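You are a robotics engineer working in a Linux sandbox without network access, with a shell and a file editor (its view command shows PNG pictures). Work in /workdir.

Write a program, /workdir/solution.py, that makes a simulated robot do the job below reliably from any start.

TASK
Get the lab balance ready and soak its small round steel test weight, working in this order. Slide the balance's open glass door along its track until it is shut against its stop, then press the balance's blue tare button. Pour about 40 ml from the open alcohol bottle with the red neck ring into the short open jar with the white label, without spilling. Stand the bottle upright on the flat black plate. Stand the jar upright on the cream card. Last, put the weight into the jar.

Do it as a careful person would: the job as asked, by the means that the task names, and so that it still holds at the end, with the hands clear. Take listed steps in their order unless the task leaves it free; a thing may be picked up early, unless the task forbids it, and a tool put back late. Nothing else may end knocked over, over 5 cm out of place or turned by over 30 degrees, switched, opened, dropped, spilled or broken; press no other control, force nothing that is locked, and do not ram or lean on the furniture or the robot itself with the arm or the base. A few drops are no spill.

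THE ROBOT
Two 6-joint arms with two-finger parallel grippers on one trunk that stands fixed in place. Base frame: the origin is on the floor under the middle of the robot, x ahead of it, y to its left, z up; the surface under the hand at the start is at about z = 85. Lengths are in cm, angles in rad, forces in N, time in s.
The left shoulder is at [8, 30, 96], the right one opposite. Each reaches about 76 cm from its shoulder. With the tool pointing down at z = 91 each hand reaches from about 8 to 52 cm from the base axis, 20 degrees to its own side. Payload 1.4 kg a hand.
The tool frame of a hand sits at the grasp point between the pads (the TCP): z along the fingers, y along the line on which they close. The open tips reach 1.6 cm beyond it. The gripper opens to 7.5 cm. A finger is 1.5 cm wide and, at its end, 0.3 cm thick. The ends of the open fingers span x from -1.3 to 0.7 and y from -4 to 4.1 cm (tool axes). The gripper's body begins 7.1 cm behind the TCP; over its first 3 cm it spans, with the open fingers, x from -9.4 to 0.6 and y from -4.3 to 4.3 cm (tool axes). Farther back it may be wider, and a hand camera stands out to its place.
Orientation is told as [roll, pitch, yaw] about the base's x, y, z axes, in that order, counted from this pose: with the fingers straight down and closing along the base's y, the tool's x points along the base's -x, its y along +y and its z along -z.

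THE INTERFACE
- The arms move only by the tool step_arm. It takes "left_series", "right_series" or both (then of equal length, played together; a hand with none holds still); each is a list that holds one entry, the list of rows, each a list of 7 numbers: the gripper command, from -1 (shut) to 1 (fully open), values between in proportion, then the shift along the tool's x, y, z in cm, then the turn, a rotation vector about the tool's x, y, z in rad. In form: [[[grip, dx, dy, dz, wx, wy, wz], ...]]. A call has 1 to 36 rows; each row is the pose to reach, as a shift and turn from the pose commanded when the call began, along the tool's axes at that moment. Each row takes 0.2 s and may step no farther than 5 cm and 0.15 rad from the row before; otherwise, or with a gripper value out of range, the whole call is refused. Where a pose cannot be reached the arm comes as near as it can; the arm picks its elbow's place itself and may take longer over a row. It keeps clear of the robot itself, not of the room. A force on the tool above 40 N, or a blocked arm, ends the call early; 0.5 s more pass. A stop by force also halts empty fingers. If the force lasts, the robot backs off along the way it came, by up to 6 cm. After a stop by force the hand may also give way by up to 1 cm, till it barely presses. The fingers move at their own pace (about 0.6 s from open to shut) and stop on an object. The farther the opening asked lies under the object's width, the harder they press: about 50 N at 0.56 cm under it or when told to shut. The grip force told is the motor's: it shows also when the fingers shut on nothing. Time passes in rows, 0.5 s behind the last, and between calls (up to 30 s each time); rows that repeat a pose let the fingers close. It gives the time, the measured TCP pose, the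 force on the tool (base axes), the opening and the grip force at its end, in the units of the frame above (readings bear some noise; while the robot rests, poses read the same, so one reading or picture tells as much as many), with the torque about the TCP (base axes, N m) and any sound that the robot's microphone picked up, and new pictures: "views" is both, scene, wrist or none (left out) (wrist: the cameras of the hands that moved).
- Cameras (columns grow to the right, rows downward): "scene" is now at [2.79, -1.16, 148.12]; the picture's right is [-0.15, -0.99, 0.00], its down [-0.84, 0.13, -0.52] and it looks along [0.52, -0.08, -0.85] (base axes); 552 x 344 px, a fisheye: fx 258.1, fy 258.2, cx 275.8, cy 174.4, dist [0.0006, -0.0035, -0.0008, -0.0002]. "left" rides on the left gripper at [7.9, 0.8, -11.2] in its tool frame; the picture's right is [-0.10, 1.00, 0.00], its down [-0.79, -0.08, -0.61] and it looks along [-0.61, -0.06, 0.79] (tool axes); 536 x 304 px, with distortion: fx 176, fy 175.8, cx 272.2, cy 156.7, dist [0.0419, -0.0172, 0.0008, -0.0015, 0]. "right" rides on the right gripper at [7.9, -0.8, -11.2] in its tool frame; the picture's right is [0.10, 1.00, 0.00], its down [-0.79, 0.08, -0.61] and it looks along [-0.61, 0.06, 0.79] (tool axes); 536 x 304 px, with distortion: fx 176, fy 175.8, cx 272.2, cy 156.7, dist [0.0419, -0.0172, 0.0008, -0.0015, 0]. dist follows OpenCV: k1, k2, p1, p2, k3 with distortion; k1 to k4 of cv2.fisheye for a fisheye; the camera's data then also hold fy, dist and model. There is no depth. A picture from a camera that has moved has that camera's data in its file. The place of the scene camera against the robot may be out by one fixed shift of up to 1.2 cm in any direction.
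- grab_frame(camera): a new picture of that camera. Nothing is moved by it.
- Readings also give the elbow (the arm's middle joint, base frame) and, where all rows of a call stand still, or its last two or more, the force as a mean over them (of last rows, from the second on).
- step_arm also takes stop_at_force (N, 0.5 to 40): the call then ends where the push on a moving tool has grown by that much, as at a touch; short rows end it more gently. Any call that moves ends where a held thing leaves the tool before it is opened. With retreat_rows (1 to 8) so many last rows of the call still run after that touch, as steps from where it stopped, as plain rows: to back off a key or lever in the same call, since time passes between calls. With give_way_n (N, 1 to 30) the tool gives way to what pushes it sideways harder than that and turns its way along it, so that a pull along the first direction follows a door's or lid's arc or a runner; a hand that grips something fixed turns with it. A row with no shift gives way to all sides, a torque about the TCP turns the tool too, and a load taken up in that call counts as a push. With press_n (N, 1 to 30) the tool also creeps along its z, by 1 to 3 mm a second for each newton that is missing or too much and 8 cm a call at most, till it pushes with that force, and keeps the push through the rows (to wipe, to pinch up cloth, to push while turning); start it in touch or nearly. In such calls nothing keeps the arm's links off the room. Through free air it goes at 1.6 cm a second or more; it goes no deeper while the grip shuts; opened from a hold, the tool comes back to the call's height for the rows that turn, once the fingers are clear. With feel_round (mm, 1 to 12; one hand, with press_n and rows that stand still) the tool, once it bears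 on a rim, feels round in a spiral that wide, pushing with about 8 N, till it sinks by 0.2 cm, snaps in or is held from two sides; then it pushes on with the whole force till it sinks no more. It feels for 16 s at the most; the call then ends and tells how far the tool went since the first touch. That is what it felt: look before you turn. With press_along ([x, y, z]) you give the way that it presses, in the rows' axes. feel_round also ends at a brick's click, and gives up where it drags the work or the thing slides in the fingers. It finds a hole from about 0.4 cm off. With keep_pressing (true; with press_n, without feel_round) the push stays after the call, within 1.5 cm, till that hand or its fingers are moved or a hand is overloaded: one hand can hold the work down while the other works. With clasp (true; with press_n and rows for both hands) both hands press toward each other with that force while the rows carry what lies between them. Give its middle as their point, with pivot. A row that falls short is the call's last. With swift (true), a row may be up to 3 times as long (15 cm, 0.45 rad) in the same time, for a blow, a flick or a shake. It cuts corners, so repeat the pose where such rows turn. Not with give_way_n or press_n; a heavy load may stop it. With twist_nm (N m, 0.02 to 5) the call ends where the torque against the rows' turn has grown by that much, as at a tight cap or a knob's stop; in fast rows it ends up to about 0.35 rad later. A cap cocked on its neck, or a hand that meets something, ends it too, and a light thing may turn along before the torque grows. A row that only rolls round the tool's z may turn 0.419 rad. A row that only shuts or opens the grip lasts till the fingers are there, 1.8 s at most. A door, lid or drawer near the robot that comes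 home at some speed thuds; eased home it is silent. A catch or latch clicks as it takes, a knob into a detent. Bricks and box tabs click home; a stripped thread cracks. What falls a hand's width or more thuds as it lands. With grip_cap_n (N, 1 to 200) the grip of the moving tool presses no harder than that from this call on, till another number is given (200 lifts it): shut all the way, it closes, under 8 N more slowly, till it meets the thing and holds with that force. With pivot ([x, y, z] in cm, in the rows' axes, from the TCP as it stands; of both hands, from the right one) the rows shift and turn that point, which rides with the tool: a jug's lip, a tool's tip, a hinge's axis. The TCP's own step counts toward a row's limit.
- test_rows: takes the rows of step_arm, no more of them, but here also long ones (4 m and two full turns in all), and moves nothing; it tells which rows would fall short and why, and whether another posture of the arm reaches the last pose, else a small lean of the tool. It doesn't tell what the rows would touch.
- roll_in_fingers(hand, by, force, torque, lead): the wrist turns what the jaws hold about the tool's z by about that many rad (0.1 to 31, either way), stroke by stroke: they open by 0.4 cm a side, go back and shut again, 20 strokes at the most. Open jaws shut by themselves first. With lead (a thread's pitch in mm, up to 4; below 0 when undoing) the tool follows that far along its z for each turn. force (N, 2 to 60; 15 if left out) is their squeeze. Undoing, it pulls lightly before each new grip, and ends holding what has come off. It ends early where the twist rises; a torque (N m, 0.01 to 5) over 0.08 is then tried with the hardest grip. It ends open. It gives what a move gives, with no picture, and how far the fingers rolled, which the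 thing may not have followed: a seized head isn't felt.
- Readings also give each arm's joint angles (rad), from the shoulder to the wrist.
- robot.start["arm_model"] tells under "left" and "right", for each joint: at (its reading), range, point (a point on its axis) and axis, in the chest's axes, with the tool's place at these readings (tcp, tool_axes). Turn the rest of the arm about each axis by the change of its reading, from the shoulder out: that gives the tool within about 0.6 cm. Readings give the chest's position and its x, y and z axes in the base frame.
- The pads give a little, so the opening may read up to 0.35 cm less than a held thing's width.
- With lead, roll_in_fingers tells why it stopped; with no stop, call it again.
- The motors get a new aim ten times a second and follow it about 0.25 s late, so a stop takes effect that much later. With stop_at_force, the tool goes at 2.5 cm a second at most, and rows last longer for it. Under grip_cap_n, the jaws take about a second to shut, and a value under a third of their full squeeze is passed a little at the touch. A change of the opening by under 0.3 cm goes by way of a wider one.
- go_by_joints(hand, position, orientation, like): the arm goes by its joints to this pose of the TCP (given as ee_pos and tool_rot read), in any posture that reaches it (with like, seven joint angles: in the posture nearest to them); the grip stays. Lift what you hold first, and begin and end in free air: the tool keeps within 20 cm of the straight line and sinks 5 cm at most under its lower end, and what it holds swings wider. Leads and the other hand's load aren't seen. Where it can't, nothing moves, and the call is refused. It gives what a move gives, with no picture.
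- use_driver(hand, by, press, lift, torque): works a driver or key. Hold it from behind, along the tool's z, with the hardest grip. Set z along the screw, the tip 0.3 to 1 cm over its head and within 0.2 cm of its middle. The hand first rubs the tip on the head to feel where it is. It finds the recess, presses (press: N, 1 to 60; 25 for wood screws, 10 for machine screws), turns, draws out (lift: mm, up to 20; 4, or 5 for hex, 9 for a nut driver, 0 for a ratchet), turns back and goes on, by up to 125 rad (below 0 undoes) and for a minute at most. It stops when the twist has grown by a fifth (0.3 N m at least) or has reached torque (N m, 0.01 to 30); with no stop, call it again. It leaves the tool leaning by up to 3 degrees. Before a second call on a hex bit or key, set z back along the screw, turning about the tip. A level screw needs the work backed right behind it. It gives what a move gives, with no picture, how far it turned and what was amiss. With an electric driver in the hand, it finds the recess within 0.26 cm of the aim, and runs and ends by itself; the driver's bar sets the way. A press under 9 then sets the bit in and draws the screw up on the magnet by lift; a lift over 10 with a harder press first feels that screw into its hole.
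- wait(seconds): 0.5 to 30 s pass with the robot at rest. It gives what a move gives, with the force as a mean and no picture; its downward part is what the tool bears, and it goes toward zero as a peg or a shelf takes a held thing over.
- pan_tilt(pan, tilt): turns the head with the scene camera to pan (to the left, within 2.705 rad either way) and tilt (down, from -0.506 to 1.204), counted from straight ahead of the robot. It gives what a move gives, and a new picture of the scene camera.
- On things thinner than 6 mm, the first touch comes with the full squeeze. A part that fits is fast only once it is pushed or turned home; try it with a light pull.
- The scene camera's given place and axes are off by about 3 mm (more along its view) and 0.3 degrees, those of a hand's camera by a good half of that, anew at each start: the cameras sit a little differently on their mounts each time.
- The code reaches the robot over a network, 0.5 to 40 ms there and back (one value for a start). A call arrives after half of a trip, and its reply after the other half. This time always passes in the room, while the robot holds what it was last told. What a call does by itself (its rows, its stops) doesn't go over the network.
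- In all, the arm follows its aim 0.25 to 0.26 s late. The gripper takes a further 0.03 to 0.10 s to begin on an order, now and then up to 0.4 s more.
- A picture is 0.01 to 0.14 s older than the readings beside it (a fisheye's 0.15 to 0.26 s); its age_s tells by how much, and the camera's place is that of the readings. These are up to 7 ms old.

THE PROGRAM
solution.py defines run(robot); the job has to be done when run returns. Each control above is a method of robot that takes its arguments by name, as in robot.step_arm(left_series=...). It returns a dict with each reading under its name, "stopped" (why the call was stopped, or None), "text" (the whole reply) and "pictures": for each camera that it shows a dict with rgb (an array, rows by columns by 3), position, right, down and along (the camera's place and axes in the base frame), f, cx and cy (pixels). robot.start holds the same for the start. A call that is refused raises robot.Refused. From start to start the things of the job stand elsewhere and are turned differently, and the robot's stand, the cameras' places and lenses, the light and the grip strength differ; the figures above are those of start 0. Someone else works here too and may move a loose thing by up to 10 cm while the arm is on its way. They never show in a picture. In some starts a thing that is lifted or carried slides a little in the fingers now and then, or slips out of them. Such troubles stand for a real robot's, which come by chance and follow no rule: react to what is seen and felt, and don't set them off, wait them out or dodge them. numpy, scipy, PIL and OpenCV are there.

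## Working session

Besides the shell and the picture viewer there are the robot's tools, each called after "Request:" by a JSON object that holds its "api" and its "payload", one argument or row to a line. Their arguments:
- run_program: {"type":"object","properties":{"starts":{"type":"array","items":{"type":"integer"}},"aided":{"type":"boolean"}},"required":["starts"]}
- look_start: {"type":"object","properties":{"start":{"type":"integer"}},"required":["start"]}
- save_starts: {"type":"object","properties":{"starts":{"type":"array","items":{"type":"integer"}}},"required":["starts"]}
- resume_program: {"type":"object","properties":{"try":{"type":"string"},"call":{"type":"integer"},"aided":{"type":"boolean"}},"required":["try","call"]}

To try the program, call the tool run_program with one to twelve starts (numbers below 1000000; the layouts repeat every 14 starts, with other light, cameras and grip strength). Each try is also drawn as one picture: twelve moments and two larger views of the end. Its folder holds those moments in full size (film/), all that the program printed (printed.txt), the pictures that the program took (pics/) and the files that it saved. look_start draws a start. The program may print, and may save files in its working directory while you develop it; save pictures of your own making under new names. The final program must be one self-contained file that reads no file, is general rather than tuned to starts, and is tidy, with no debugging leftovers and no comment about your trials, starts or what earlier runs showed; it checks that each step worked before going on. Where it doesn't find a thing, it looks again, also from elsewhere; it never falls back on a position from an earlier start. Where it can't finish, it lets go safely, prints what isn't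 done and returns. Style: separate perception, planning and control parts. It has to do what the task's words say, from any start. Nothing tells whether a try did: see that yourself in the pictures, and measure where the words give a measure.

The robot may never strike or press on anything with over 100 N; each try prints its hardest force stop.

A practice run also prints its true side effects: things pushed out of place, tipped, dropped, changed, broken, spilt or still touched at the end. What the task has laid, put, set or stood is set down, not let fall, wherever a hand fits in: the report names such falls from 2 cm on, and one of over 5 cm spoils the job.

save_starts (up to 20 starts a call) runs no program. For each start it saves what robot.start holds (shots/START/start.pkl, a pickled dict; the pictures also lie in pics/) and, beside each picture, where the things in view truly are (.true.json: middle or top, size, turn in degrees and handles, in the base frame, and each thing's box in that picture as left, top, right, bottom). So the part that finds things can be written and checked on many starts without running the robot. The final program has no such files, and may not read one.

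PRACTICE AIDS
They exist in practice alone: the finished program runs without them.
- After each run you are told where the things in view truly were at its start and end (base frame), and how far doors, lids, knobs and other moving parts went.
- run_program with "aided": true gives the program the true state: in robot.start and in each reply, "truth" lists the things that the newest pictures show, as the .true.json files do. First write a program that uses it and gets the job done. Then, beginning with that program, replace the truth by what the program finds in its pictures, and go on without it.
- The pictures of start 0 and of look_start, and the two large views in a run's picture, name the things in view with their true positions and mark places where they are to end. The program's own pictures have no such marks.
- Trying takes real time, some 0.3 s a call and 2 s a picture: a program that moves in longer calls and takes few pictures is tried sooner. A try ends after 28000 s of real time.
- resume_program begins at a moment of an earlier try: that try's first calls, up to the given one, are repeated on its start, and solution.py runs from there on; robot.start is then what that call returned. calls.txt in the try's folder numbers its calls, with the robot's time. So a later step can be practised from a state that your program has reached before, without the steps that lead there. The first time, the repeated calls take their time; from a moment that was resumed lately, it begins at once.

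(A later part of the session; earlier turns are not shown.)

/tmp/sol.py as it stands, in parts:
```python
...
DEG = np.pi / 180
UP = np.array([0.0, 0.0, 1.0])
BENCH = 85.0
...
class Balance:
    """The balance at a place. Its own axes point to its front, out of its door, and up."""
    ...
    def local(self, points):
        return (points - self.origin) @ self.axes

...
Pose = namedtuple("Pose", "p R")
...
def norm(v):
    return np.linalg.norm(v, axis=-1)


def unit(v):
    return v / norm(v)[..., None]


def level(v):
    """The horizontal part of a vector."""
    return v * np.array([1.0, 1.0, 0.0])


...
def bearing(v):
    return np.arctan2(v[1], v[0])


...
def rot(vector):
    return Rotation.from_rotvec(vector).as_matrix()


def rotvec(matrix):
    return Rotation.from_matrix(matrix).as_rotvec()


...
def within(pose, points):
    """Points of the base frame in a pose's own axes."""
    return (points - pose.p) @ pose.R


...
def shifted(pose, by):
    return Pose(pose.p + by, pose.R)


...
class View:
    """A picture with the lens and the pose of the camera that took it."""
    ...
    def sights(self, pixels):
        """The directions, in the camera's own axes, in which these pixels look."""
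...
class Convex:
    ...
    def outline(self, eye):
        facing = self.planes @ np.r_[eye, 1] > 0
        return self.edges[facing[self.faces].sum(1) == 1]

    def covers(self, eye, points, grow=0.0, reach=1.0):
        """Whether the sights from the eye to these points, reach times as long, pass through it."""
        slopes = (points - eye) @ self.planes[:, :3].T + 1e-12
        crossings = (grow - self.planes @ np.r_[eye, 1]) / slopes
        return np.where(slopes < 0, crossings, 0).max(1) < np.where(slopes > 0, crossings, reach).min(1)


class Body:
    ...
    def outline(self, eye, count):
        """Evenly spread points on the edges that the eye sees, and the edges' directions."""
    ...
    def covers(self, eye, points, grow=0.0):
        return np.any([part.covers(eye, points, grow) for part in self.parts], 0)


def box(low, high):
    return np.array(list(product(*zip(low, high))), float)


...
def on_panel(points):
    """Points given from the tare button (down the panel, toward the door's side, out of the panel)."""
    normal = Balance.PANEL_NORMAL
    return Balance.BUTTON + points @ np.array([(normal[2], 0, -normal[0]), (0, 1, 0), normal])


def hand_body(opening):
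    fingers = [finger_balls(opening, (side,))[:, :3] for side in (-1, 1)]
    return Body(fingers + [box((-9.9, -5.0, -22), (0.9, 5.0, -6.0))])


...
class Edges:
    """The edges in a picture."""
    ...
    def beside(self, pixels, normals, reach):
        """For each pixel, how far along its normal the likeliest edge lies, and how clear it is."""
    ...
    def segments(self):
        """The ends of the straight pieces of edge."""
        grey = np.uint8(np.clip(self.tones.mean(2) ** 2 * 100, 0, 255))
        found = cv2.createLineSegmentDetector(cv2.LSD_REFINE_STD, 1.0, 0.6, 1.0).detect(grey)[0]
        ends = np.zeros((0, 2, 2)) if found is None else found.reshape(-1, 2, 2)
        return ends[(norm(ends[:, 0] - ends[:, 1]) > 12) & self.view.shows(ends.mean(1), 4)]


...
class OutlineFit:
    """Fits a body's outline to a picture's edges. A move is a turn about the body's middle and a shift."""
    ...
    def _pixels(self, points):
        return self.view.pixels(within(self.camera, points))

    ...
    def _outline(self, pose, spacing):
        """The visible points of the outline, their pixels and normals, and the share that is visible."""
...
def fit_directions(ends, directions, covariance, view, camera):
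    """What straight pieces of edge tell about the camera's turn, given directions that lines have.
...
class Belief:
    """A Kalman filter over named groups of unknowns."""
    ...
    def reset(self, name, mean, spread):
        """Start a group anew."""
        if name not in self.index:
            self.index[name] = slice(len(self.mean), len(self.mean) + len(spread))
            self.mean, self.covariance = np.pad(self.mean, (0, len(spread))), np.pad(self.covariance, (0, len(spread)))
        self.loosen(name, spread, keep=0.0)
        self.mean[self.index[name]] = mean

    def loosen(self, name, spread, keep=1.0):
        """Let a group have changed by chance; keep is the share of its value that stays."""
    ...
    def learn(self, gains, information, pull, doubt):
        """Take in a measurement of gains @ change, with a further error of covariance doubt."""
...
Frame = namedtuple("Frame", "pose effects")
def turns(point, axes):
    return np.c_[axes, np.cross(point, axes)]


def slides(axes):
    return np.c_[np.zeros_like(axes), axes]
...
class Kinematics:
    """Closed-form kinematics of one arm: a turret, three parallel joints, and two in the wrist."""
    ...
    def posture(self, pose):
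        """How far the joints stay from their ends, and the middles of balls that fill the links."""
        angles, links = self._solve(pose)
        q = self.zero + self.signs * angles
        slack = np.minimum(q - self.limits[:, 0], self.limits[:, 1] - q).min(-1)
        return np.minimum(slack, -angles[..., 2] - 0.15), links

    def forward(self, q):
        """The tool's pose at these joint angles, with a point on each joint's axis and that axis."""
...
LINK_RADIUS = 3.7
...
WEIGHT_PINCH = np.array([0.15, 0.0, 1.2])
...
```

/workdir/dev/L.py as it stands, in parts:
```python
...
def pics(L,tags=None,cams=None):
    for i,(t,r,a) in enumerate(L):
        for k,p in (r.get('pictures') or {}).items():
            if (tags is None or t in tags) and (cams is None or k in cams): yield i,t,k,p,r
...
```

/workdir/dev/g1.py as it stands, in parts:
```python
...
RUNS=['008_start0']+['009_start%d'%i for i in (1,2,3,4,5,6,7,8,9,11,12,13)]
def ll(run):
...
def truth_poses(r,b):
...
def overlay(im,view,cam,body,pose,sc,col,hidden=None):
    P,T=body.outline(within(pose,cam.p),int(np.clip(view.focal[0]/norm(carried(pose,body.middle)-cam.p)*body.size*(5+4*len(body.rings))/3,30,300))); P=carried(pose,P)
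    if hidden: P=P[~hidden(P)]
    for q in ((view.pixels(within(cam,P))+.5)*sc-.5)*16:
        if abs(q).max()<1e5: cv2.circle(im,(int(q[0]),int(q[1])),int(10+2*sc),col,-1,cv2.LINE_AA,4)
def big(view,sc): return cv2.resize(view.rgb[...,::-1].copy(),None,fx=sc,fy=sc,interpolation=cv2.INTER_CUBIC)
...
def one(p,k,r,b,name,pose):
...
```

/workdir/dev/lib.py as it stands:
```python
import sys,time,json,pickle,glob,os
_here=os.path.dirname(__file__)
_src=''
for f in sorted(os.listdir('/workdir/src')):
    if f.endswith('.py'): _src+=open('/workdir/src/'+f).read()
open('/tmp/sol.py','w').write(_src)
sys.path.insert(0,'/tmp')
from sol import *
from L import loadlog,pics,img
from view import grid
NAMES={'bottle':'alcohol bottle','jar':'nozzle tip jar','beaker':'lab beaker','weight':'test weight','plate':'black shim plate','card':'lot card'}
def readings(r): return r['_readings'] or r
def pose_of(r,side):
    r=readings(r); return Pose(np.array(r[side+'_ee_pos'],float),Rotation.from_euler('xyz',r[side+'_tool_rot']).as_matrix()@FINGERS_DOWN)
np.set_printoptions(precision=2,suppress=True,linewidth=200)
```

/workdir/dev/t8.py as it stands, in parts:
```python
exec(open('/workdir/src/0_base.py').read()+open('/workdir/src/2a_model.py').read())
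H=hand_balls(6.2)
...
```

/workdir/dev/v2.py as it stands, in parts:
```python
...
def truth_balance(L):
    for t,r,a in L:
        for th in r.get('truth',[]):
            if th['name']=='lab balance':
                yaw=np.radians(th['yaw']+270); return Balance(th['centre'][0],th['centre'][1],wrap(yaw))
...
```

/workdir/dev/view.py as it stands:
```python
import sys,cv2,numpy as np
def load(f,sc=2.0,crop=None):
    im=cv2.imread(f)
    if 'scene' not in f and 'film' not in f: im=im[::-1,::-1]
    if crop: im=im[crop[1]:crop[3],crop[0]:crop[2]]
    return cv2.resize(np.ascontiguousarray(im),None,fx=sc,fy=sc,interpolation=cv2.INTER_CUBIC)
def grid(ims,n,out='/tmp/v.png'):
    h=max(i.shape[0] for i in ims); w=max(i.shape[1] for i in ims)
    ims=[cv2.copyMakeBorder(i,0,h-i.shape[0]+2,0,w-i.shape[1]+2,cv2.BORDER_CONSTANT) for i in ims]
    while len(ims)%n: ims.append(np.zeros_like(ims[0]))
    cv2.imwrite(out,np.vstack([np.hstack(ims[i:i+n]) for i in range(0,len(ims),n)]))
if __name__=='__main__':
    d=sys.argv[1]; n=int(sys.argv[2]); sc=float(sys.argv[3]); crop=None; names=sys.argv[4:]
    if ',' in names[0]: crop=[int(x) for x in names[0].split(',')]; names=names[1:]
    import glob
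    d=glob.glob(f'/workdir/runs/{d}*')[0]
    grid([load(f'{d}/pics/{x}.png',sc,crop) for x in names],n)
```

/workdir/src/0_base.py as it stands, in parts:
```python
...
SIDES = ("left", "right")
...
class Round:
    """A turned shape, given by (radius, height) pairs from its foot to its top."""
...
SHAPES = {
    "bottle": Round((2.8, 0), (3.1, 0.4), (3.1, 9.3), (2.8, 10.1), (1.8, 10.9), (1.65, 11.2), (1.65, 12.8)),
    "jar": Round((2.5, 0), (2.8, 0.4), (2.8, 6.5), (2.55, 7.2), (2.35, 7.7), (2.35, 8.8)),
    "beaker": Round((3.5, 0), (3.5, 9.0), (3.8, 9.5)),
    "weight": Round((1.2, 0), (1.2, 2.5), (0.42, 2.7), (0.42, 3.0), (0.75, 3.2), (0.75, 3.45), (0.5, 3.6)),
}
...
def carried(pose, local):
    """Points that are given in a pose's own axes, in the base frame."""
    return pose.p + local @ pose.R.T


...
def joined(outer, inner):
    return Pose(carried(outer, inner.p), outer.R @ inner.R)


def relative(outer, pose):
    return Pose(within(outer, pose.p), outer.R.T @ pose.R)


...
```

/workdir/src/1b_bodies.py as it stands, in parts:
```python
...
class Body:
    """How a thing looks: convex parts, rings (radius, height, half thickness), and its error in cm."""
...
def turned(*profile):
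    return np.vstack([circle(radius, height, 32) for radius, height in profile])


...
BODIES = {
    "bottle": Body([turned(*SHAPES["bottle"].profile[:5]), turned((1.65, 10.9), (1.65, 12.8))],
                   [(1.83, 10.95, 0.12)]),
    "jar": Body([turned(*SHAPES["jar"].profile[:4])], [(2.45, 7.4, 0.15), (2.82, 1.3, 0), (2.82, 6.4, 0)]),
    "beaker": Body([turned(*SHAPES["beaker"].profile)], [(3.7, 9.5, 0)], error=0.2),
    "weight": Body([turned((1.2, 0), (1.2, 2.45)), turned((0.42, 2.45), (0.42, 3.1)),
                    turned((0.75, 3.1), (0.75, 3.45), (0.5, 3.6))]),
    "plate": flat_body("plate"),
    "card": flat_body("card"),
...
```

```bash
cd /workdir; python3 - <<'E'
s=open('/workdir/src/1b_bodies.py').read()
a=s.index('    "bottle": Body('); b=s.index('    "plate": flat_body')
s=s[:a]+'''    "bottle": Body([turned(*SHAPES["bottle"].profile[:5]), turned(*SHAPES["bottle"].profile[4:])],
                   [(1.815, 11.0, 0.145)]),
    "jar": Body([turned(*SHAPES["jar"].profile[:4])], [(2.45, 7.35, 0.145), (2.81, 1.34, 0), (2.81, 6.35, 0)]),
    "beaker": Body([turned(*SHAPES["beaker"].profile)], [(3.7, 9.5, 0)], error=0.2),
    "weight": Body([turned(*SHAPES["weight"].profile[part]) for part in (slice(3), slice(3, 5), slice(4, None))]),
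'''+s[b:]
open('/workdir/src/1b_bodies.py','w').write(s)
s=open('/workdir/src/0_base.py').read()
a=s.index('    "bottle": Round('); b=s.index('}\nFLATS')
s=s[:a]+'''    "bottle": Round((2.68, 0), (3.1, 0.34), (3.1, 9.55), (2.66, 10.1), (1.67, 10.9), (1.67, 12.8)),
    "jar": Round((2.5, 0), (2.8, 0.4), (2.8, 6.55), (2.5, 7.2), (2.35, 7.7), (2.35, 8.8)),
    "beaker": Round((3.5, 0), (3.5, 9.0), (3.8, 9.5)),
    "weight": Round((1.2, 0), (1.2, 2.43), (0.9, 2.59), (0.4, 2.6), (0.4, 3.1), (0.74, 3.23), (0.74, 3.47), (0.5, 3.6)),
'''+s[b:]
open('/workdir/src/0_base.py','w').write(s)
E
cd dev; cat > g3.py <<'E'
from g1 import *
ims=[]
for run,tags in (('009_start3',['knob6','button4','jar near','above jar']),('009_start5',['knob3','button2']),):
    L=ll(run); b=truth_balance(L)
    for i,t,k,p,r in pics(L,tags,SIDES):
        T=truth_poses(r,b)
        v,cam,m,hidden=one(p,k,r,b,'balance',T['balance'])
        print(run,i,t,'q %.2f shown %.2f'%(m.quality,m.shown),carried(m.pose,BODIES['balance'].middle)-carried(T['balance'],BODIES['balance'].middle))
        sc=1.8; im=big(v,sc); overlay(im,v,cam,BODIES['balance'],m.pose,sc,(0,255,0),hidden)
        for n in ('button','knob'):
            if n in T: overlay(im,v,cam,BODIES[n],joined(m.pose,relative(T['balance'],T[n])),sc,(0,0,255),hidden)
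        ims.append(np.ascontiguousarray(im[::-1,::-1]))
grid(ims,2)
E
python3 g3.py
```

```text
009_start3 11 knob6 q 0.67 shown 0.60 [-0.95  0.11  0.45]
009_start3 34 button4 q 0.50 shown 0.33 [ 0.54 -0.48  0.34]
009_start3 116 jar near q 0.70 shown 0.43 [-0.43 -0.09  0.13]
009_start3 162 above jar q 0.64 shown 0.54 [ 0.16 -0.51  0.7 ]
009_start5 13 knob3 q 0.52 shown 0.61 [-0.45  0.08  0.79]
009_start5 38 button2 q 0.59 shown 0.39 [ 0.07 -0.63  0.29]
```

View /tmp/v.png

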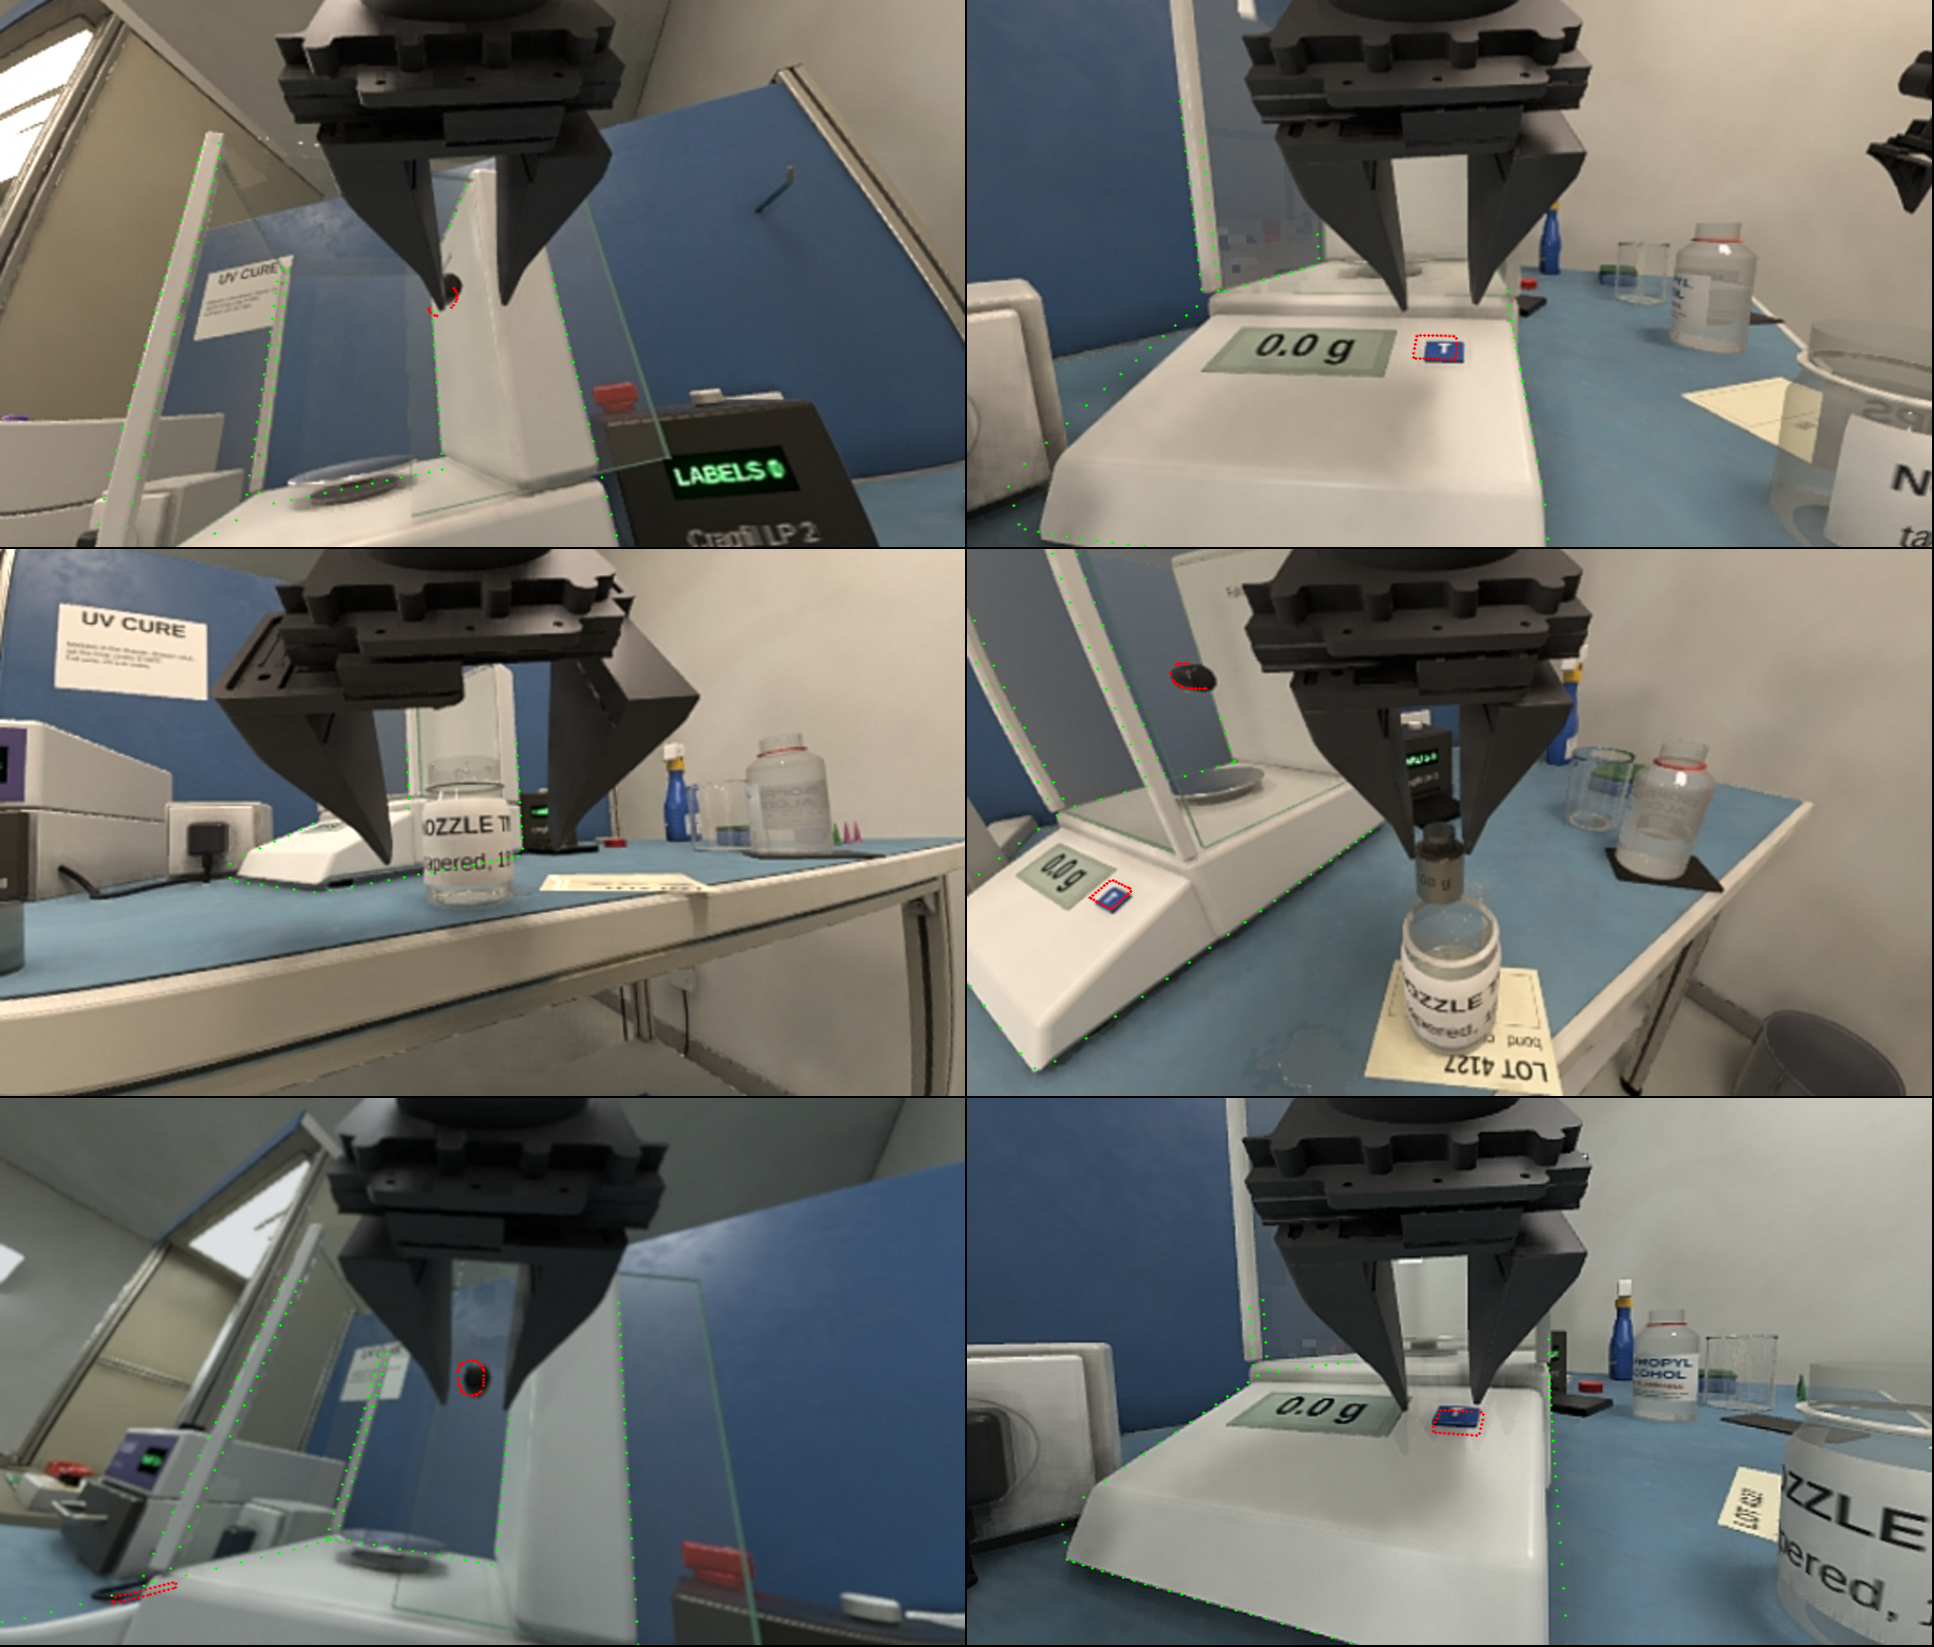

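```bash
cd /workdir; cat > src/1f_scene.py <<'E'


def spreads(turn, shift):
    return np.r_[np.full(3, turn * DEG), np.full(3, shift)]


class Scene:
    """Estimates where the things, the hands and the cameras truly are, from the pictures."""

    OFFSETS = np.array([0.6, 0.8, 0.8, 2.5, 2.5, 2.5]) * DEG
    DRIFT = np.array([0.3, 0.5, 0.5, 1.0, 1.0, 1.0]) * DEG
    FOUND = 0.4

    def __init__(self, kinematics):
        self.kinematics, self.belief = kinematics, Belief()
        self.readings, self.joints = {}, {}
        self.rests = {}
        self.held = None
        self.belief.reset("head", 0, spreads(0.3, 0.6))
        for side in SIDES:
            self.belief.reset((side, "offsets"), 0, self.OFFSETS)
            self.belief.reset((side, "drift"), 0, self.DRIFT)
            self.belief.reset((side, "mount"), 0, spreads(0.17, 0.17))

    def note(self, side, pose, opening):
        """Take in an arm's readings; the farther it has moved, the less is known of their error."""
        joints = self.kinematics[side].joints(pose)
        keep = np.exp(-norm(joints - self.joints.get(side, joints)) / 2)
        self.belief.loosen((side, "drift"), self.DRIFT * np.sqrt(1 - keep ** 2), keep)
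        self.readings[side], self.joints[side] = (pose, opening), joints

    def tool(self, side, read=None):
        """Where the tool truly is when its readings give this pose."""
        read, kinematics = read or self.readings[side][0], self.kinematics[side]
        joints = kinematics.joints(read)
        true, points, axes = kinematics.forward(joints + self.belief[side, "offsets"] + self.belief[side, "drift"])
        motions = turns(points, axes)
        return Frame(joined(true, relative(kinematics.forward(joints)[0], read)),
                     [((side, "offsets"), motions), ((side, "drift"), motions)])

    def _adjusted(self, frame, name):
        """A frame moved by a small unknown turn and shift along its own axes."""
        change, (p, R) = self.belief[name], frame.pose
        return Frame(joined(frame.pose, Pose(change[3:], rot(change[:3]))),
                     frame.effects + [(name, np.vstack([turns(p, R.T), slides(R.T)]))])

    def camera(self, name, view):
        if name not in SIDES:
            return self._adjusted(Frame(view.pose, []), "head")
        tool = self.tool(name)
        mount = relative(self.readings[name][0], view.pose)
        return self._adjusted(Frame(joined(tool.pose, mount), tool.effects), (name, "mount"))

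    def thing(self, name):
        if self.held and name == self.held[1]:
            tool = self._adjusted(self.tool(self.held[0]), "held")
            return Frame(joined(tool.pose, self.held[2]), tool.effects)
        owner = "balance" if name in ("button", "knob") else name
        x, y, yaw = self.belief[owner]
        pose = Pose(np.array([x, y, BENCH]), rot(UP * yaw))
        effects = [(owner, np.vstack([slides(np.eye(3)[:2]), turns(pose.p, UP[None])]))]
        if name == "knob":
            pose = shifted(pose, -self.belief["gap"] * pose.R[:, 0])
            effects.append(("gap", slides(-pose.R.T[:1])))
        return Frame(joined(pose, self.rests[name]), effects)

    def expect(self, name, place, spread, rest=Pose(np.zeros(3), np.eye(3))):
        """Believe a thing to be at place (x, y, yaw), resting on the bench in this way."""
        self.belief.reset(name, place, spread)
        self.rests[name] = rest

    def blinds(self, name, eye):
        """A test of which points the arms and the other things hide from the eye."""
        bodies = [(BODIES[other], self.thing(other).pose) for other in self.rests
                  if other in ("balance", "bottle", "jar", "weight") and other != name
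                  and not (other == "balance" and name in ("button", "knob"))]
        bodies += [(hand_body(self.readings[side][1]), self.tool(side).pose) for side in SIDES]
        links = np.vstack([self.kinematics[side].posture(self.readings[side][0])[1][:-1] for side in SIDES]) - eye

        def hidden(points):
            along = np.clip(links @ unit(points - eye).T, 0, norm(points - eye))
            behind_link = (norm(links)[:, None] ** 2 - along ** 2 < (LINK_RADIUS + 1) ** 2).any(0)
            return behind_link | np.any([body.covers(within(pose, eye), within(pose, points), 0.2)
                                         for body, pose in bodies], 0)
        return hidden

    def orient(self, source, edges):
        """Learn how a camera is turned from the upright lines and those along the bench and the balance."""
        camera, ends = self.camera(source, edges.view), edges.segments()
        far = camera.pose.p + 20 * edges.view.sights(ends.mean(1)) @ camera.pose.R.T
        bodies = [(hand_body(self.readings[side][1]), self.tool(side).pose) for side in SIDES]
        bodies += [(BODIES[self.held[1]], self.thing(self.held[1]).pose)] if self.held else []
        for body, pose in bodies:
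            free = ~body.covers(within(pose, camera.pose.p), within(pose, far), 0.3)
            ends, far = ends[free], far[free]
        if len(ends) < 5:
            return
        gains = np.vstack([self.belief.gains(camera.effects)[:3], self.belief.gains([("room", [[1.0]])]),
                           self.belief.gains([("balance", UP[:, None])])])
        doubt = np.eye(5) * (0.12 * DEG) ** 2
        covariance = gains @ self.belief.covariance @ gains.T + doubt
        directions = [self.belief["room"][0], self.belief["balance"][2]]
        self.belief.learn(gains, *fit_directions(ends, directions, covariance, edges.view, camera.pose), doubt)

    def sight(self, source, edges, name):
        """Look for a thing near where it is believed to be, and learn from it if it is there."""
        camera, thing, body = self.camera(source, edges.view), self.thing(name), BODIES[name]
        fit = OutlineFit(edges, camera.pose, body, thing.pose, self.blinds(name, camera.pose.p))
        gains = self.belief.gains(thing.effects) - self.belief.gains(camera.effects)
        gains[3:] += np.cross(gains[:3].T, fit.middle).T
        doubt = np.diag(spreads(0.1 + body.error / body.size / DEG, body.error + 0.3 / fit.scale) ** 2)
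        match = fit.match(gains @ self.belief.covariance @ gains.T + doubt)
        if match.quality > self.FOUND and match.shown > 0.2:
            self.belief.learn(gains, match.information, match.pull, doubt)
        return match
E
cat > dev/g4.py <<'E'
# per-picture camera poses with the things at their true places
from g1 import *
def setup(L):
    s=L[0][1]; chest=np.array(s['chest position'])
    K={k:Kinematics(s['arm_model'][k],chest) for k in SIDES}
    return Scene(K)
def held_of(t,op):
    if t in('bottle held','bottle shut','above plate','down plate') or t[:4] in('tilt','hold','back'): return 'bottle'
    if t in('jar held','jar shut','above card','down card'): return 'jar'
    if t in('weight held','weight shut','above jar') or t[:3]=='dip': return 'weight'
def truth_scene(S,r,b,k,t,state):
    T=truth_poses(r,b); state.update(T); h=held_of(t,0)
    for th in r.get('truth',[]):
        for kk,n in NAMES.items():
            if th['name']==n and kk not in T: state.pop(kk,None)
    for s in SIDES: S.note(s,pose_of(r,s),readings(r)[s+'_opening'])
    S.rests={}; S.held=None
    for n,P in state.items():
        if n in('knob','button') or n==h: continue
        S.expect(n,[P.p[0],P.p[1],bearing(P.R[:,0])],[.03,.03,(.3 if n!='balance' else .05)*DEG],Pose(UP*(P.p[2]-85),np.eye(3)))
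    S.rests['button']=S.rests['knob']=S.rests['balance']
    S.belief.reset('gap',-b.local(state['knob'].p)[0],[.03]); S.belief.reset('room',b.yaw-30*DEG,[.03*DEG])
    if h is None:
        S.__dict__.setdefault('last',{}).update({n:(relative(pose_of(r,k),P),) for n,P in T.items()})
    else:
        tool=pose_of(r,k)
        if t.endswith('shut'):
            S.hp=relative(tool,Pose(np.r_[(tool.p-0.2*unit(level(tool.R[:,2])))[:2] if h!='weight' else carried(tool,WEIGHT_PINCH)[:2],85],np.eye(3)))
        S.held=(k,h,S.hp); S.rests[h]=None; S.belief.reset('held',0,spreads(3,.4))
    return [n for n in ('card','plate','jar','weight','bottle') if n in T and n!=h]
if __name__=='__main__':
    out=[]; half=int(sys.argv[1]); extra=sys.argv[2:]
    for run in RUNS[half::2]:
        L=ll(run); b=truth_balance(L); state={}; S=setup(L)
        for i,t,k,p,r in pics(L):
            names=truth_scene(S,r,b,k,t,state) if 'knob' in truth_poses(r,b) or 'knob' in state else []
            if k=='scene' or i==0 or t in('knob0','knobmid','knobend','knobfree','press','button2shut'): continue
            S.belief.reset((k,'offsets'),0,Scene.OFFSETS*1.3); S.belief.reset((k,'drift'),0,Scene.DRIFT); S.belief.reset((k,'mount'),0,spreads(.17,.3))
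            v=View(p); E=Edges(v); S.orient(k,E); Q={}
            c=S.camera(k,v).pose
            names=sorted(names,key=lambda n:norm(S.thing(n).pose.p-c.p))+extra
            for n in names:
                m=S.sight(k,E,n); Q[n]=(round(m.quality,2),round(m.shown,2))
            c=S.camera(k,v); G=S.belief.gains(c.effects); G[3:]+=np.cross(G[:3].T,c.pose.p).T; C=G@S.belief.covariance@G.T
            out.append(dict(run=run,i=i,tag=t,side=k,cam=tuple(c.pose),given=tuple(v.pose),C=C,read=tuple(pose_of(r,k)),Q=Q,held=S.held and (S.held[1],tuple(S.held[2])),opening=readings(r)[k+'_opening'],force=readings(r)[k+'_ft_force']))
            if run==RUNS[3]: print(i,t,c.pose.p-v.pose.p,rotvec(c.pose.R@v.pose.R.T)/DEG,np.sqrt(np.diag(C))/spreads(1,1),Q)
    pickle.dump(out,open(f'/tmp/cams{half}.pkl','wb'))
E
cd dev; export OMP_NUM_THREADS=1 OPENBLAS_NUM_THREADS=1; (python3 g4.py 0 >/tmp/a.txt 2>&1 &); time python3 g4.py 1 | sed 's/np.float64//g' | cut -c1-230; cat /tmp/a.txt
```

```text
Traceback (most recent call last):
  File "/workdir/dev/g4.py", line 36, in <module>
    names=truth_scene(S,r,b,k,t,state) if 'knob' in truth_poses(r,b) or 'knob' in state else []
          ~~~~~~~~~~~^^^^^^^^^^^^^^^^^
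  File "/workdir/dev/g4.py", line 24, in truth_scene
    S.__dict__.setdefault('last',{}).update({n:(relative(pose_of(r,k),P),) for n,P in T.items()})
                                                         ~~~~~~~^^^^^
  File "/workdir/dev/lib.py", line 14, in pose_of
    r=readings(r); return Pose(np.array(r[side+'_ee_pos'],float),Rotation.from_euler('xyz',r[side+'_tool_rot']).as_matrix()@FINGERS_DOWN)
                                        ~^^^^^^^^^^^^^^^^
KeyError: 'scene_ee_pos'

real	0m2.282s
user	0m1.612s
sys	0m0.461s
```

```bash
cd /workdir/dev; python3 - <<'E'
s=open('g4.py').read()
s=s.replace('''    if h is None:
        S.__dict__.setdefault('last',{}).update({n:(relative(pose_of(r,k),P),) for n,P in T.items()})
    else:
''','''    if h is not None and k!='scene':
''')
open('g4.py','w').write(s)
E
export OMP_NUM_THREADS=1 OPENBLAS_NUM_THREADS=1; (python3 g4.py 0 >/tmp/a.txt 2>&1 &); time python3 g4.py 1 | sed 's/np.float64//g' | cut -c1-230; cat /tmp/a.txt
```

```text
Traceback (most recent call last):
  File "/workdir/dev/g4.py", line 2, in <module>
    from g1 import *
  File "/workdir/dev/g1.py", line 2, in <module>
    from lib import *
  File "/workdir/dev/lib.py", line 15, in <module>
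    np.set_printoptions(precision=2,suppress=True,linewidth=200)
    ^^
NameError: name 'np' is not defined

real	0m0.274s
user	0m0.223s
sys	0m0.040s
```

```bash
cd /workdir/dev; pkill -f g4.py; sed -i "s#^open('/tmp/sol.py','w').write(_src)#open('/tmp/sol%d'%os.getpid(),'w').write(_src); os.rename('/tmp/sol%d'%os.getpid(),'/tmp/sol.py')#; 1s#^#import os; os.environ['OMP_NUM_THREADS']=os.environ['OPENBLAS_NUM_THREADS']='1'\n#" lib.py; echo "cv2.setNumThreads(1)" >> lib.py
(python3 g4.py 0 >/tmp/a.txt 2>&1 &); time python3 g4.py 1 | sed 's/np.float64//g' | cut -c1-230 | awk 'NR%2==0'; cat /tmp/a.txt
```

```text
16 knob3 [-0.48  0.17 -0.6 ] [ 0.81  2.04 -0.92] [0.16 0.16 0.28 0.6  0.69 0.97] {'card': (0.0, 0.0), 'bottle': (0.0, 0.0), 'jar': (0.0, 0.0), 'plate': (0.0, 0.0), 'weight': (0.0, 0.0)}
34 button4 [-0.47  0.01 -0.55] [-2.06  3.06  1.03] [0.17 0.22 0.22 0.14 0.2  0.12] {'jar': ((0.45), (0.54)), 'card': ((0.96), (0.46)), 'bottle': ((0.74), (1.0)), 'plate': ((0.96), (0.25))}
49 pressed [-0.4 -0.1 -0.3] [-1.77  3.45  0.79] [0.16 0.21 0.21 0.13 0.21 0.12] {'jar': ((0.55), (0.56)), 'card': ((0.99), (0.45)), 'bottle': ((0.75), (1.0)), 'plate': ((0.97), (0.25))}
56 bottle mid [-0.37  0.95 -0.63] [ 1.13  3.12 -0.33] [0.15 0.22 0.18 0.08 0.07 0.07] {'card': ((0.97), (0.4)), 'jar': (0.0, 0.0), 'bottle': ((0.51), (0.91)), 'plate': ((0.91), (1.0))}
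61 bottle shut [-0.11  0.94 -0.81] [ 1.08  2.59 -0.42] [0.2  0.3  0.2  0.17 0.34 0.13] {'card': (0.0, 0.0), 'jar': (0.0, 0.0), 'plate': ((0.91), (1.0))}
68 tilt0 [-0.27 -0.23 -0.58] [-1.7   2.75 -0.07] [0.1  0.18 0.18 0.08 0.1  0.07] {'weight': ((0.81), (0.88)), 'jar': ((0.54), (0.52)), 'card': ((0.93), (1.0)), 'plate': ((0.97), (0.8))}
76 tilt35 [-0.14  0.23 -0.36] [-1.29  2.87  0.25] [0.15 0.15 0.18 0.15 0.13 0.14] {'weight': (0.0, 0.0), 'jar': ((0.57), (0.48)), 'card': ((0.98), (0.97)), 'plate': ((0.95), (1.0))}
82 tilt60 [-0.4   0.06 -0.15] [-0.76  2.42  0.61] [0.21 0.18 0.22 0.23 0.48 0.43] {'weight': (0.0, 0.0), 'jar': ((0.81), (0.19)), 'card': ((0.88), (0.51)), 'plate': (0.0, 0.0)}
86 tilt78 [-0.55  0.13 -0.23] [-0.44  2.    1.44] [0.21 0.21 0.24 0.56 0.53 0.82] {'jar': (0.0, 0.0), 'weight': (0.0, 0.0), 'card': (0.0, 0.0), 'plate': (0.0, 0.0)}
90 hold0 [-0.49  0.16 -0.2 ] [-0.42  1.87  1.46] [0.21 0.22 0.24 0.57 0.53 0.85] {'jar': (0.0, 0.0), 'weight': (0.0, 0.0), 'card': (0.0, 0.0), 'plate': (0.0, 0.0)}
95 back65 [ 0.17  0.33 -0.37] [-0.48  2.21  0.85] [0.2  0.19 0.22 0.21 0.48 0.46] {'jar': ((0.79), (0.19)), 'weight': (0.0, 0.0), 'card': ((0.98), (0.44)), 'plate': (0.0, 0.0)}
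99 back0 [-0.17 -0.21 -0.58] [-1.7   2.92 -0.37] [0.1  0.17 0.17 0.08 0.1  0.07] {'weight': ((0.86), (0.84)), 'jar': ((0.64), (0.53)), 'card': ((0.93), (0.99)), 'plate': ((0.95), (0.78))}
108 down plate [-0.27  1.76 -1.08] [ 2.04  2.07 -0.11] [0.21 0.28 0.22 0.11 0.11 0.09] {'plate': ((0.9), (0.38)), 'card': (0.0, 0.0), 'jar': (0.0, 0.0), 'weight': (0.0, 0.0)}
112 left plate [ 0.22  0.97 -1.1 ] [ 1.77  3.04 -0.84] [0.17 0.22 0.22 0.11 0.11 0.1 ] {'card': (0.0, 0.0), 'plate': ((0.88), (0.7)), 'bottle': ((0.78), (1.0)), 'jar': (0.0, 0.0), 'weight': (0.0, 0.0)}
119 jar mid [-0.36  0.34 -0.3 ] [-0.76  3.18  0.1 ] [0.11 0.16 0.17 0.1  0.09 0.08] {'jar': ((0.61), (1.0)), 'weight': (0.0, 0.0), 'card': ((0.94), (1.0)), 'bottle': ((0.77), (1.0)), 'plate': ((0.94), (0.66))}
123 jar shut [-0.08  0.31 -0.42] [-0.82  3.13 -0.05] [0.14 0.17 0.2  0.16 0.13 0.1 ] {'card': ((0.95), (1.0)), 'bottle': ((0.81), (1.0)), 'plate': ((0.92), (0.4))}
130 above card [-0.1   0.44 -0.51] [ 0.14  3.16 -0.25] [0.13 0.16 0.17 0.09 0.09 0.08] {'card': ((0.96), (0.77)), 'bottle': ((0.74), (1.0)), 'plate': ((0.86), (0.7))}
136 released card [-0.05  0.63 -0.52] [ 0.3   3.32 -0.04] [0.12 0.17 0.18 0.08 0.07 0.06] {'card': ((0.95), (0.77)), 'jar': ((0.53), (0.95)), 'bottle': ((0.81), (0.73)), 'plate': ((0.84), (0.72))}
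143 weight near [-0.11 -0.55  0.22] [-2.18  1.85  1.33] [0.17 0.16 0.22 0.13 0.12 0.12] {'weight': ((0.95), (1.0)), 'jar': (0.0, 0.0), 'card': ((0.98), (0.27)), 'bottle': (0.0, 0.0), 'plate': (0.0, 0.0)}
153 weight at [-0.18 -0.48  0.2 ] [-1.98  1.78  1.59] [0.21 0.17 0.27 0.15 0.11 0.12] {'weight': ((0.91), (1.0)), 'jar': (0.0, 0.0), 'card': (0.0, 0.0), 'bottle': (0.0, 0.0), 'plate': (0.0, 0.0)}
157 weight held [-0.58 -0.61 -0.02] [-2.23  1.99  1.38] [0.23 0.18 0.26 0.5  0.56 0.73] {'jar': (0.0, 0.0), 'card': (0.0, 0.0), 'bottle': (0.0, 0.0), 'plate': (0.0, 0.0)}
166 dip1 [ 0.03  0.38 -0.21] [0.29 3.2  1.24] [0.16 0.18 0.15 0.09 0.09 0.09] {'card': ((0.96), (0.78)), 'jar': ((0.66), (0.82)), 'bottle': ((0.72), (1.0)), 'plate': ((0.88), (0.72))}
172 dip6 [ 0.02  0.39 -0.2 ] [0.07 3.05 0.96] [0.17 0.17 0.16 0.1  0.1  0.1 ] {'card': ((0.86), (0.91)), 'bottle': ((0.73), (1.0)), 'plate': ((0.91), (0.72))}
178 out [ 0.08  0.42 -0.24] [0.18 3.2  1.11] [0.17 0.18 0.16 0.11 0.11 0.11] {'card': ((0.82), (1.0)), 'bottle': ((0.75), (1.0)), 'plate': ((0.88), (0.72))}
real	2m45.724s
user	2m33.407s
sys	0m1.507s
```

```bash
cd /workdir/dev; cat > g5.py <<'E'
from g4 import *
from scipy.spatial import cKDTree
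BALL=unit(np.array([p for p in product((-1,0,1),repeat=3) if any(p)],float))
def rounded(corners,r):
    c=np.array([(f,s*sg,z) for f,s,z in corners for sg in(-1,1)]); return (c[:,None]+r*BALL).reshape(-1,3)
X=dict(r=.5,fb=-16,sb=10,zb=1.3,fm=5.3,st=9.7,zt=7.5,fbt=-15.8,
 wf=16,ws=9.8,wft=15.3,wzt=2.9,wst=9.5,wzb=6.9,wsb=9.5,
 t0=-15.8,t1=-12,ts=9.6,tz=30.5,pf=5.5,ps=9.7,ph=.4,pz=31,
 bx=.75,by=1.1,bz=.1,b0=-.25,d0=-1.6,d1=1.9,d2=-13,d3=-2.9,dz=-.22,kr=.62,k0=-1.4,k1=.45,kr0=.62)
def mk(x):
    g=type('x',(),dict(zip(X,x)))
    bal=Body([rounded([(g.fb,g.sb,g.zb),(g.fm,g.sb,g.zb),(g.fm,g.st,g.zt),(g.fbt,g.st,g.zt)],g.r),
      rounded([(5,g.ws,g.zb),(g.wf,g.ws,g.zb),(g.wft,g.wst,g.wzt),(5,g.wsb,g.wzb)],g.r),
      rounded([(g.t0,g.ts,8),(g.t1,g.ts,8),(g.t0,g.ts,g.tz),(g.t1,g.ts,g.tz)],g.r)]+
      [box((g.pf-g.ph,s*g.ps-g.ph,8),(g.pf+g.ph,s*g.ps+g.ph,g.pz)) for s in(-1,1)],error=.1)
    but=Body([on_panel(box((-g.bx,-g.by,g.b0),(g.bx,g.by,g.bz))),on_panel(box((g.d0,g.d2,g.dz-.02),(g.d1,g.d3,g.dz)))])
    knob=Body([turned((g.kr0,g.k0),(g.kr,g.k1-.15),(g.kr-.15,g.k1))[:, (0, 2, 1)] + Balance.KNOB_SHUT])
    return dict(balance=bal,button=but,knob=knob)
if __name__=='__main__':
    cams={(c['run'],c['i']):c for h in(0,1) for c in pickle.load(open(f'/tmp/cams{h}.pkl','rb'))}
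    x=np.array(list(X.values()),float); D=[]
    for run in RUNS[1:12]:
        L=ll(run); b=truth_balance(L); state={}; S=setup(L)
        for i,t,k,p,r in pics(L):
            if 'knob' in truth_poses(r,b) or 'knob' in state: truth_scene(S,r,b,k,t,state)
            if (run,i) not in cams or k=='scene' or t not in('knob6','knob3','knobaway','button4','button2','bottle near','tilt35','jar near','above card','weight near','above jar'): continue
            c=cams[run,i]; cam=Pose(*c['cam']); tool=joined(cam,relative(Pose(*c['given']),Pose(*c['read'])))
            obs=[(hand_body(c['opening']),tool)]+[(BODIES[n],S.thing(n).pose) for n in('jar','bottle','weight') if n in S.rests]
            D.append(dict(v=View(p),cam0=cam,cam=cam,C=c['C']+np.diag(spreads(.1,.05)**2),obs=obs,P={n:S.thing(n).pose for n in('balance','button','knob')},tag=t,run=run,move=np.zeros(6)))
        del L
    print(len(D))
    for it,reach in enumerate((6,5,4,3,3,2.5,2,2,2)):
        B=mk(x); Bs=[mk(x+0.04*e) for e in np.eye(len(x))]; H=np.eye(len(x))/.3**2; g=np.zeros(len(x)); Q=[]
        for d in D:
            E=Edges(d['v']); hidden=lambda P: np.any([bd.covers(within(ps,d['cam0'].p),within(ps,P),.3) for bd,ps in d['obs']],0)
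            for inner in range(3):
                rows=[]
                for n in B:
                    if n=='button' and (d['cam'].p-carried(d['P'][n],Balance.BUTTON))@(d['P'][n].R@Balance.PANEL_NORMAL)<4: continue
                    f=OutlineFit(E,d['cam'],B[n],d['P'][n],hidden); P,px,nn,_=f._outline(d['P'][n],2.5)
                    if len(P)<8: continue
                    off,st=E.beside(px,nn,reach); w=st/(1+(off/reach*2.5)**2)**2/4
                    G=np.stack([((f._pixels(P+0.01*a)-px)*nn).sum(1)/.01 for a in np.eye(3)],-1); G=-np.c_[np.cross(P-d['cam'].p,G),G]
                    J=np.zeros((len(P),len(x)))
                    if inner==2:
                        def along(bb):
                            q=f._pixels(carried(d['P'][n],bb.outline(within(d['P'][n],d['cam'].p),2500)[0])); dd,j=cKDTree(q).query(px); return ((q[j]-px)*nn).sum(1)
                        z=along(B[n])
                        for j,key in enumerate(X):
                            if n=={'b':'button','d':'button','k':'knob'}.get(key[0],'balance'): J[:,j]=np.clip((along(Bs[j][n])-z)/.04,-25,25)
                        Q.append((n,np.mean(np.minimum(st*3,1)*np.exp(-(off/1.2)**2))))
                    rows.append(np.c_[G,J,off,w])
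                if not rows: break
                R=np.vstack(rows); G,J,off,w=R[:,:6],R[:,6:-2],R[:,-2],R[:,-1]; Pi=np.linalg.inv(d['C'])
                A=G.T@(G*w[:,None])+Pi; a=G.T@(w*off)-Pi@d['move']
                if inner<2:
                    d['move']=d['move']+np.linalg.solve(A,a); d['cam']=Pose(d['cam0'].p+d['move'][3:],rot(d['move'][:3])@d['cam0'].R)
                else:
                    Bm=G.T@(J*w[:,None]); H+=J.T@(J*w[:,None])-Bm.T@np.linalg.solve(A,Bm); g+=J.T@(w*off)-Bm.T@np.linalg.solve(A,a)
        x=x+1.3*np.linalg.solve(H,g); print({n:round(np.mean([q for m,q in Q if m==n]).item(),3) for n in B},flush=True)
    print(dict(zip(X,np.round(x,2).tolist()))); pickle.dump((x,[(d['run'],d['tag'],tuple(d['cam'])) for d in D]),open('/tmp/bal.pkl','wb'))
    B=mk(x); ims=[]
    for d in D:
        if (d['run'][-1],d['tag']) in (('3','knob6'),('3','button4'),('3','above jar'),('5','knobaway')):
            hidden=lambda P: np.any([bd.covers(within(ps,d['cam0'].p),within(ps,P),.3) for bd,ps in d['obs']],0)
            im=big(d['v'],1.8)
            for n in B: overlay(im,d['v'],d['cam'],B[n],d['P'][n],1.8,(0,255,0) if n=='balance' else (0,0,255),hidden)
            ims.append(np.ascontiguousarray(im[::-1,::-1]))
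    grid(ims,2)
E
timeout 570 python3 g5.py
```

```text
123
{'balance': 0.37, 'button': 0.596, 'knob': 0.394}
{'balance': 0.481, 'button': 0.732, 'knob': 0.486}
{'balance': 0.544, 'button': 0.763, 'knob': 0.53}
{'balance': 0.584, 'button': 0.773, 'knob': 0.547}
{'balance': 0.601, 'button': 0.774, 'knob': 0.558}
{'balance': 0.617, 'button': 0.774, 'knob': 0.576}
{'balance': 0.631, 'button': 0.771, 'knob': 0.583}
{'balance': 0.652, 'button': 0.77, 'knob': 0.599}
{'balance': 0.665, 'button': 0.768, 'knob': 0.609}
{'r': 0.67, 'fb': -15.97, 'sb': 9.62, 'zb': 1.39, 'fm': 5.91, 'st': 9.95, 'zt': 7.25, 'fbt': -15.8, 'wf': 16.24, 'ws': 9.37, 'wft': 14.68, 'wzt': 3.13, 'wst': 9.49, 'wzb': 7.11, 'wsb': 9.49, 't0': -15.79, 't1': -11.68, 'ts': 9.87, 'tz': 30.32, 'pf': 6.02, 'ps': 10.14, 'ph': 0.43, 'pz': 30.96, 'bx': 0.67, 'by': 1.05, 'bz': -0.06, 'b0': -0.31, 'd0': -1.77, 'd1': 1.83, 'd2': -13.09, 'd3': -3.0, 'dz': -0.25, 'kr': 0.68, 'k0': -1.45, 'k1': 0.46, 'kr0': 0.54}
```

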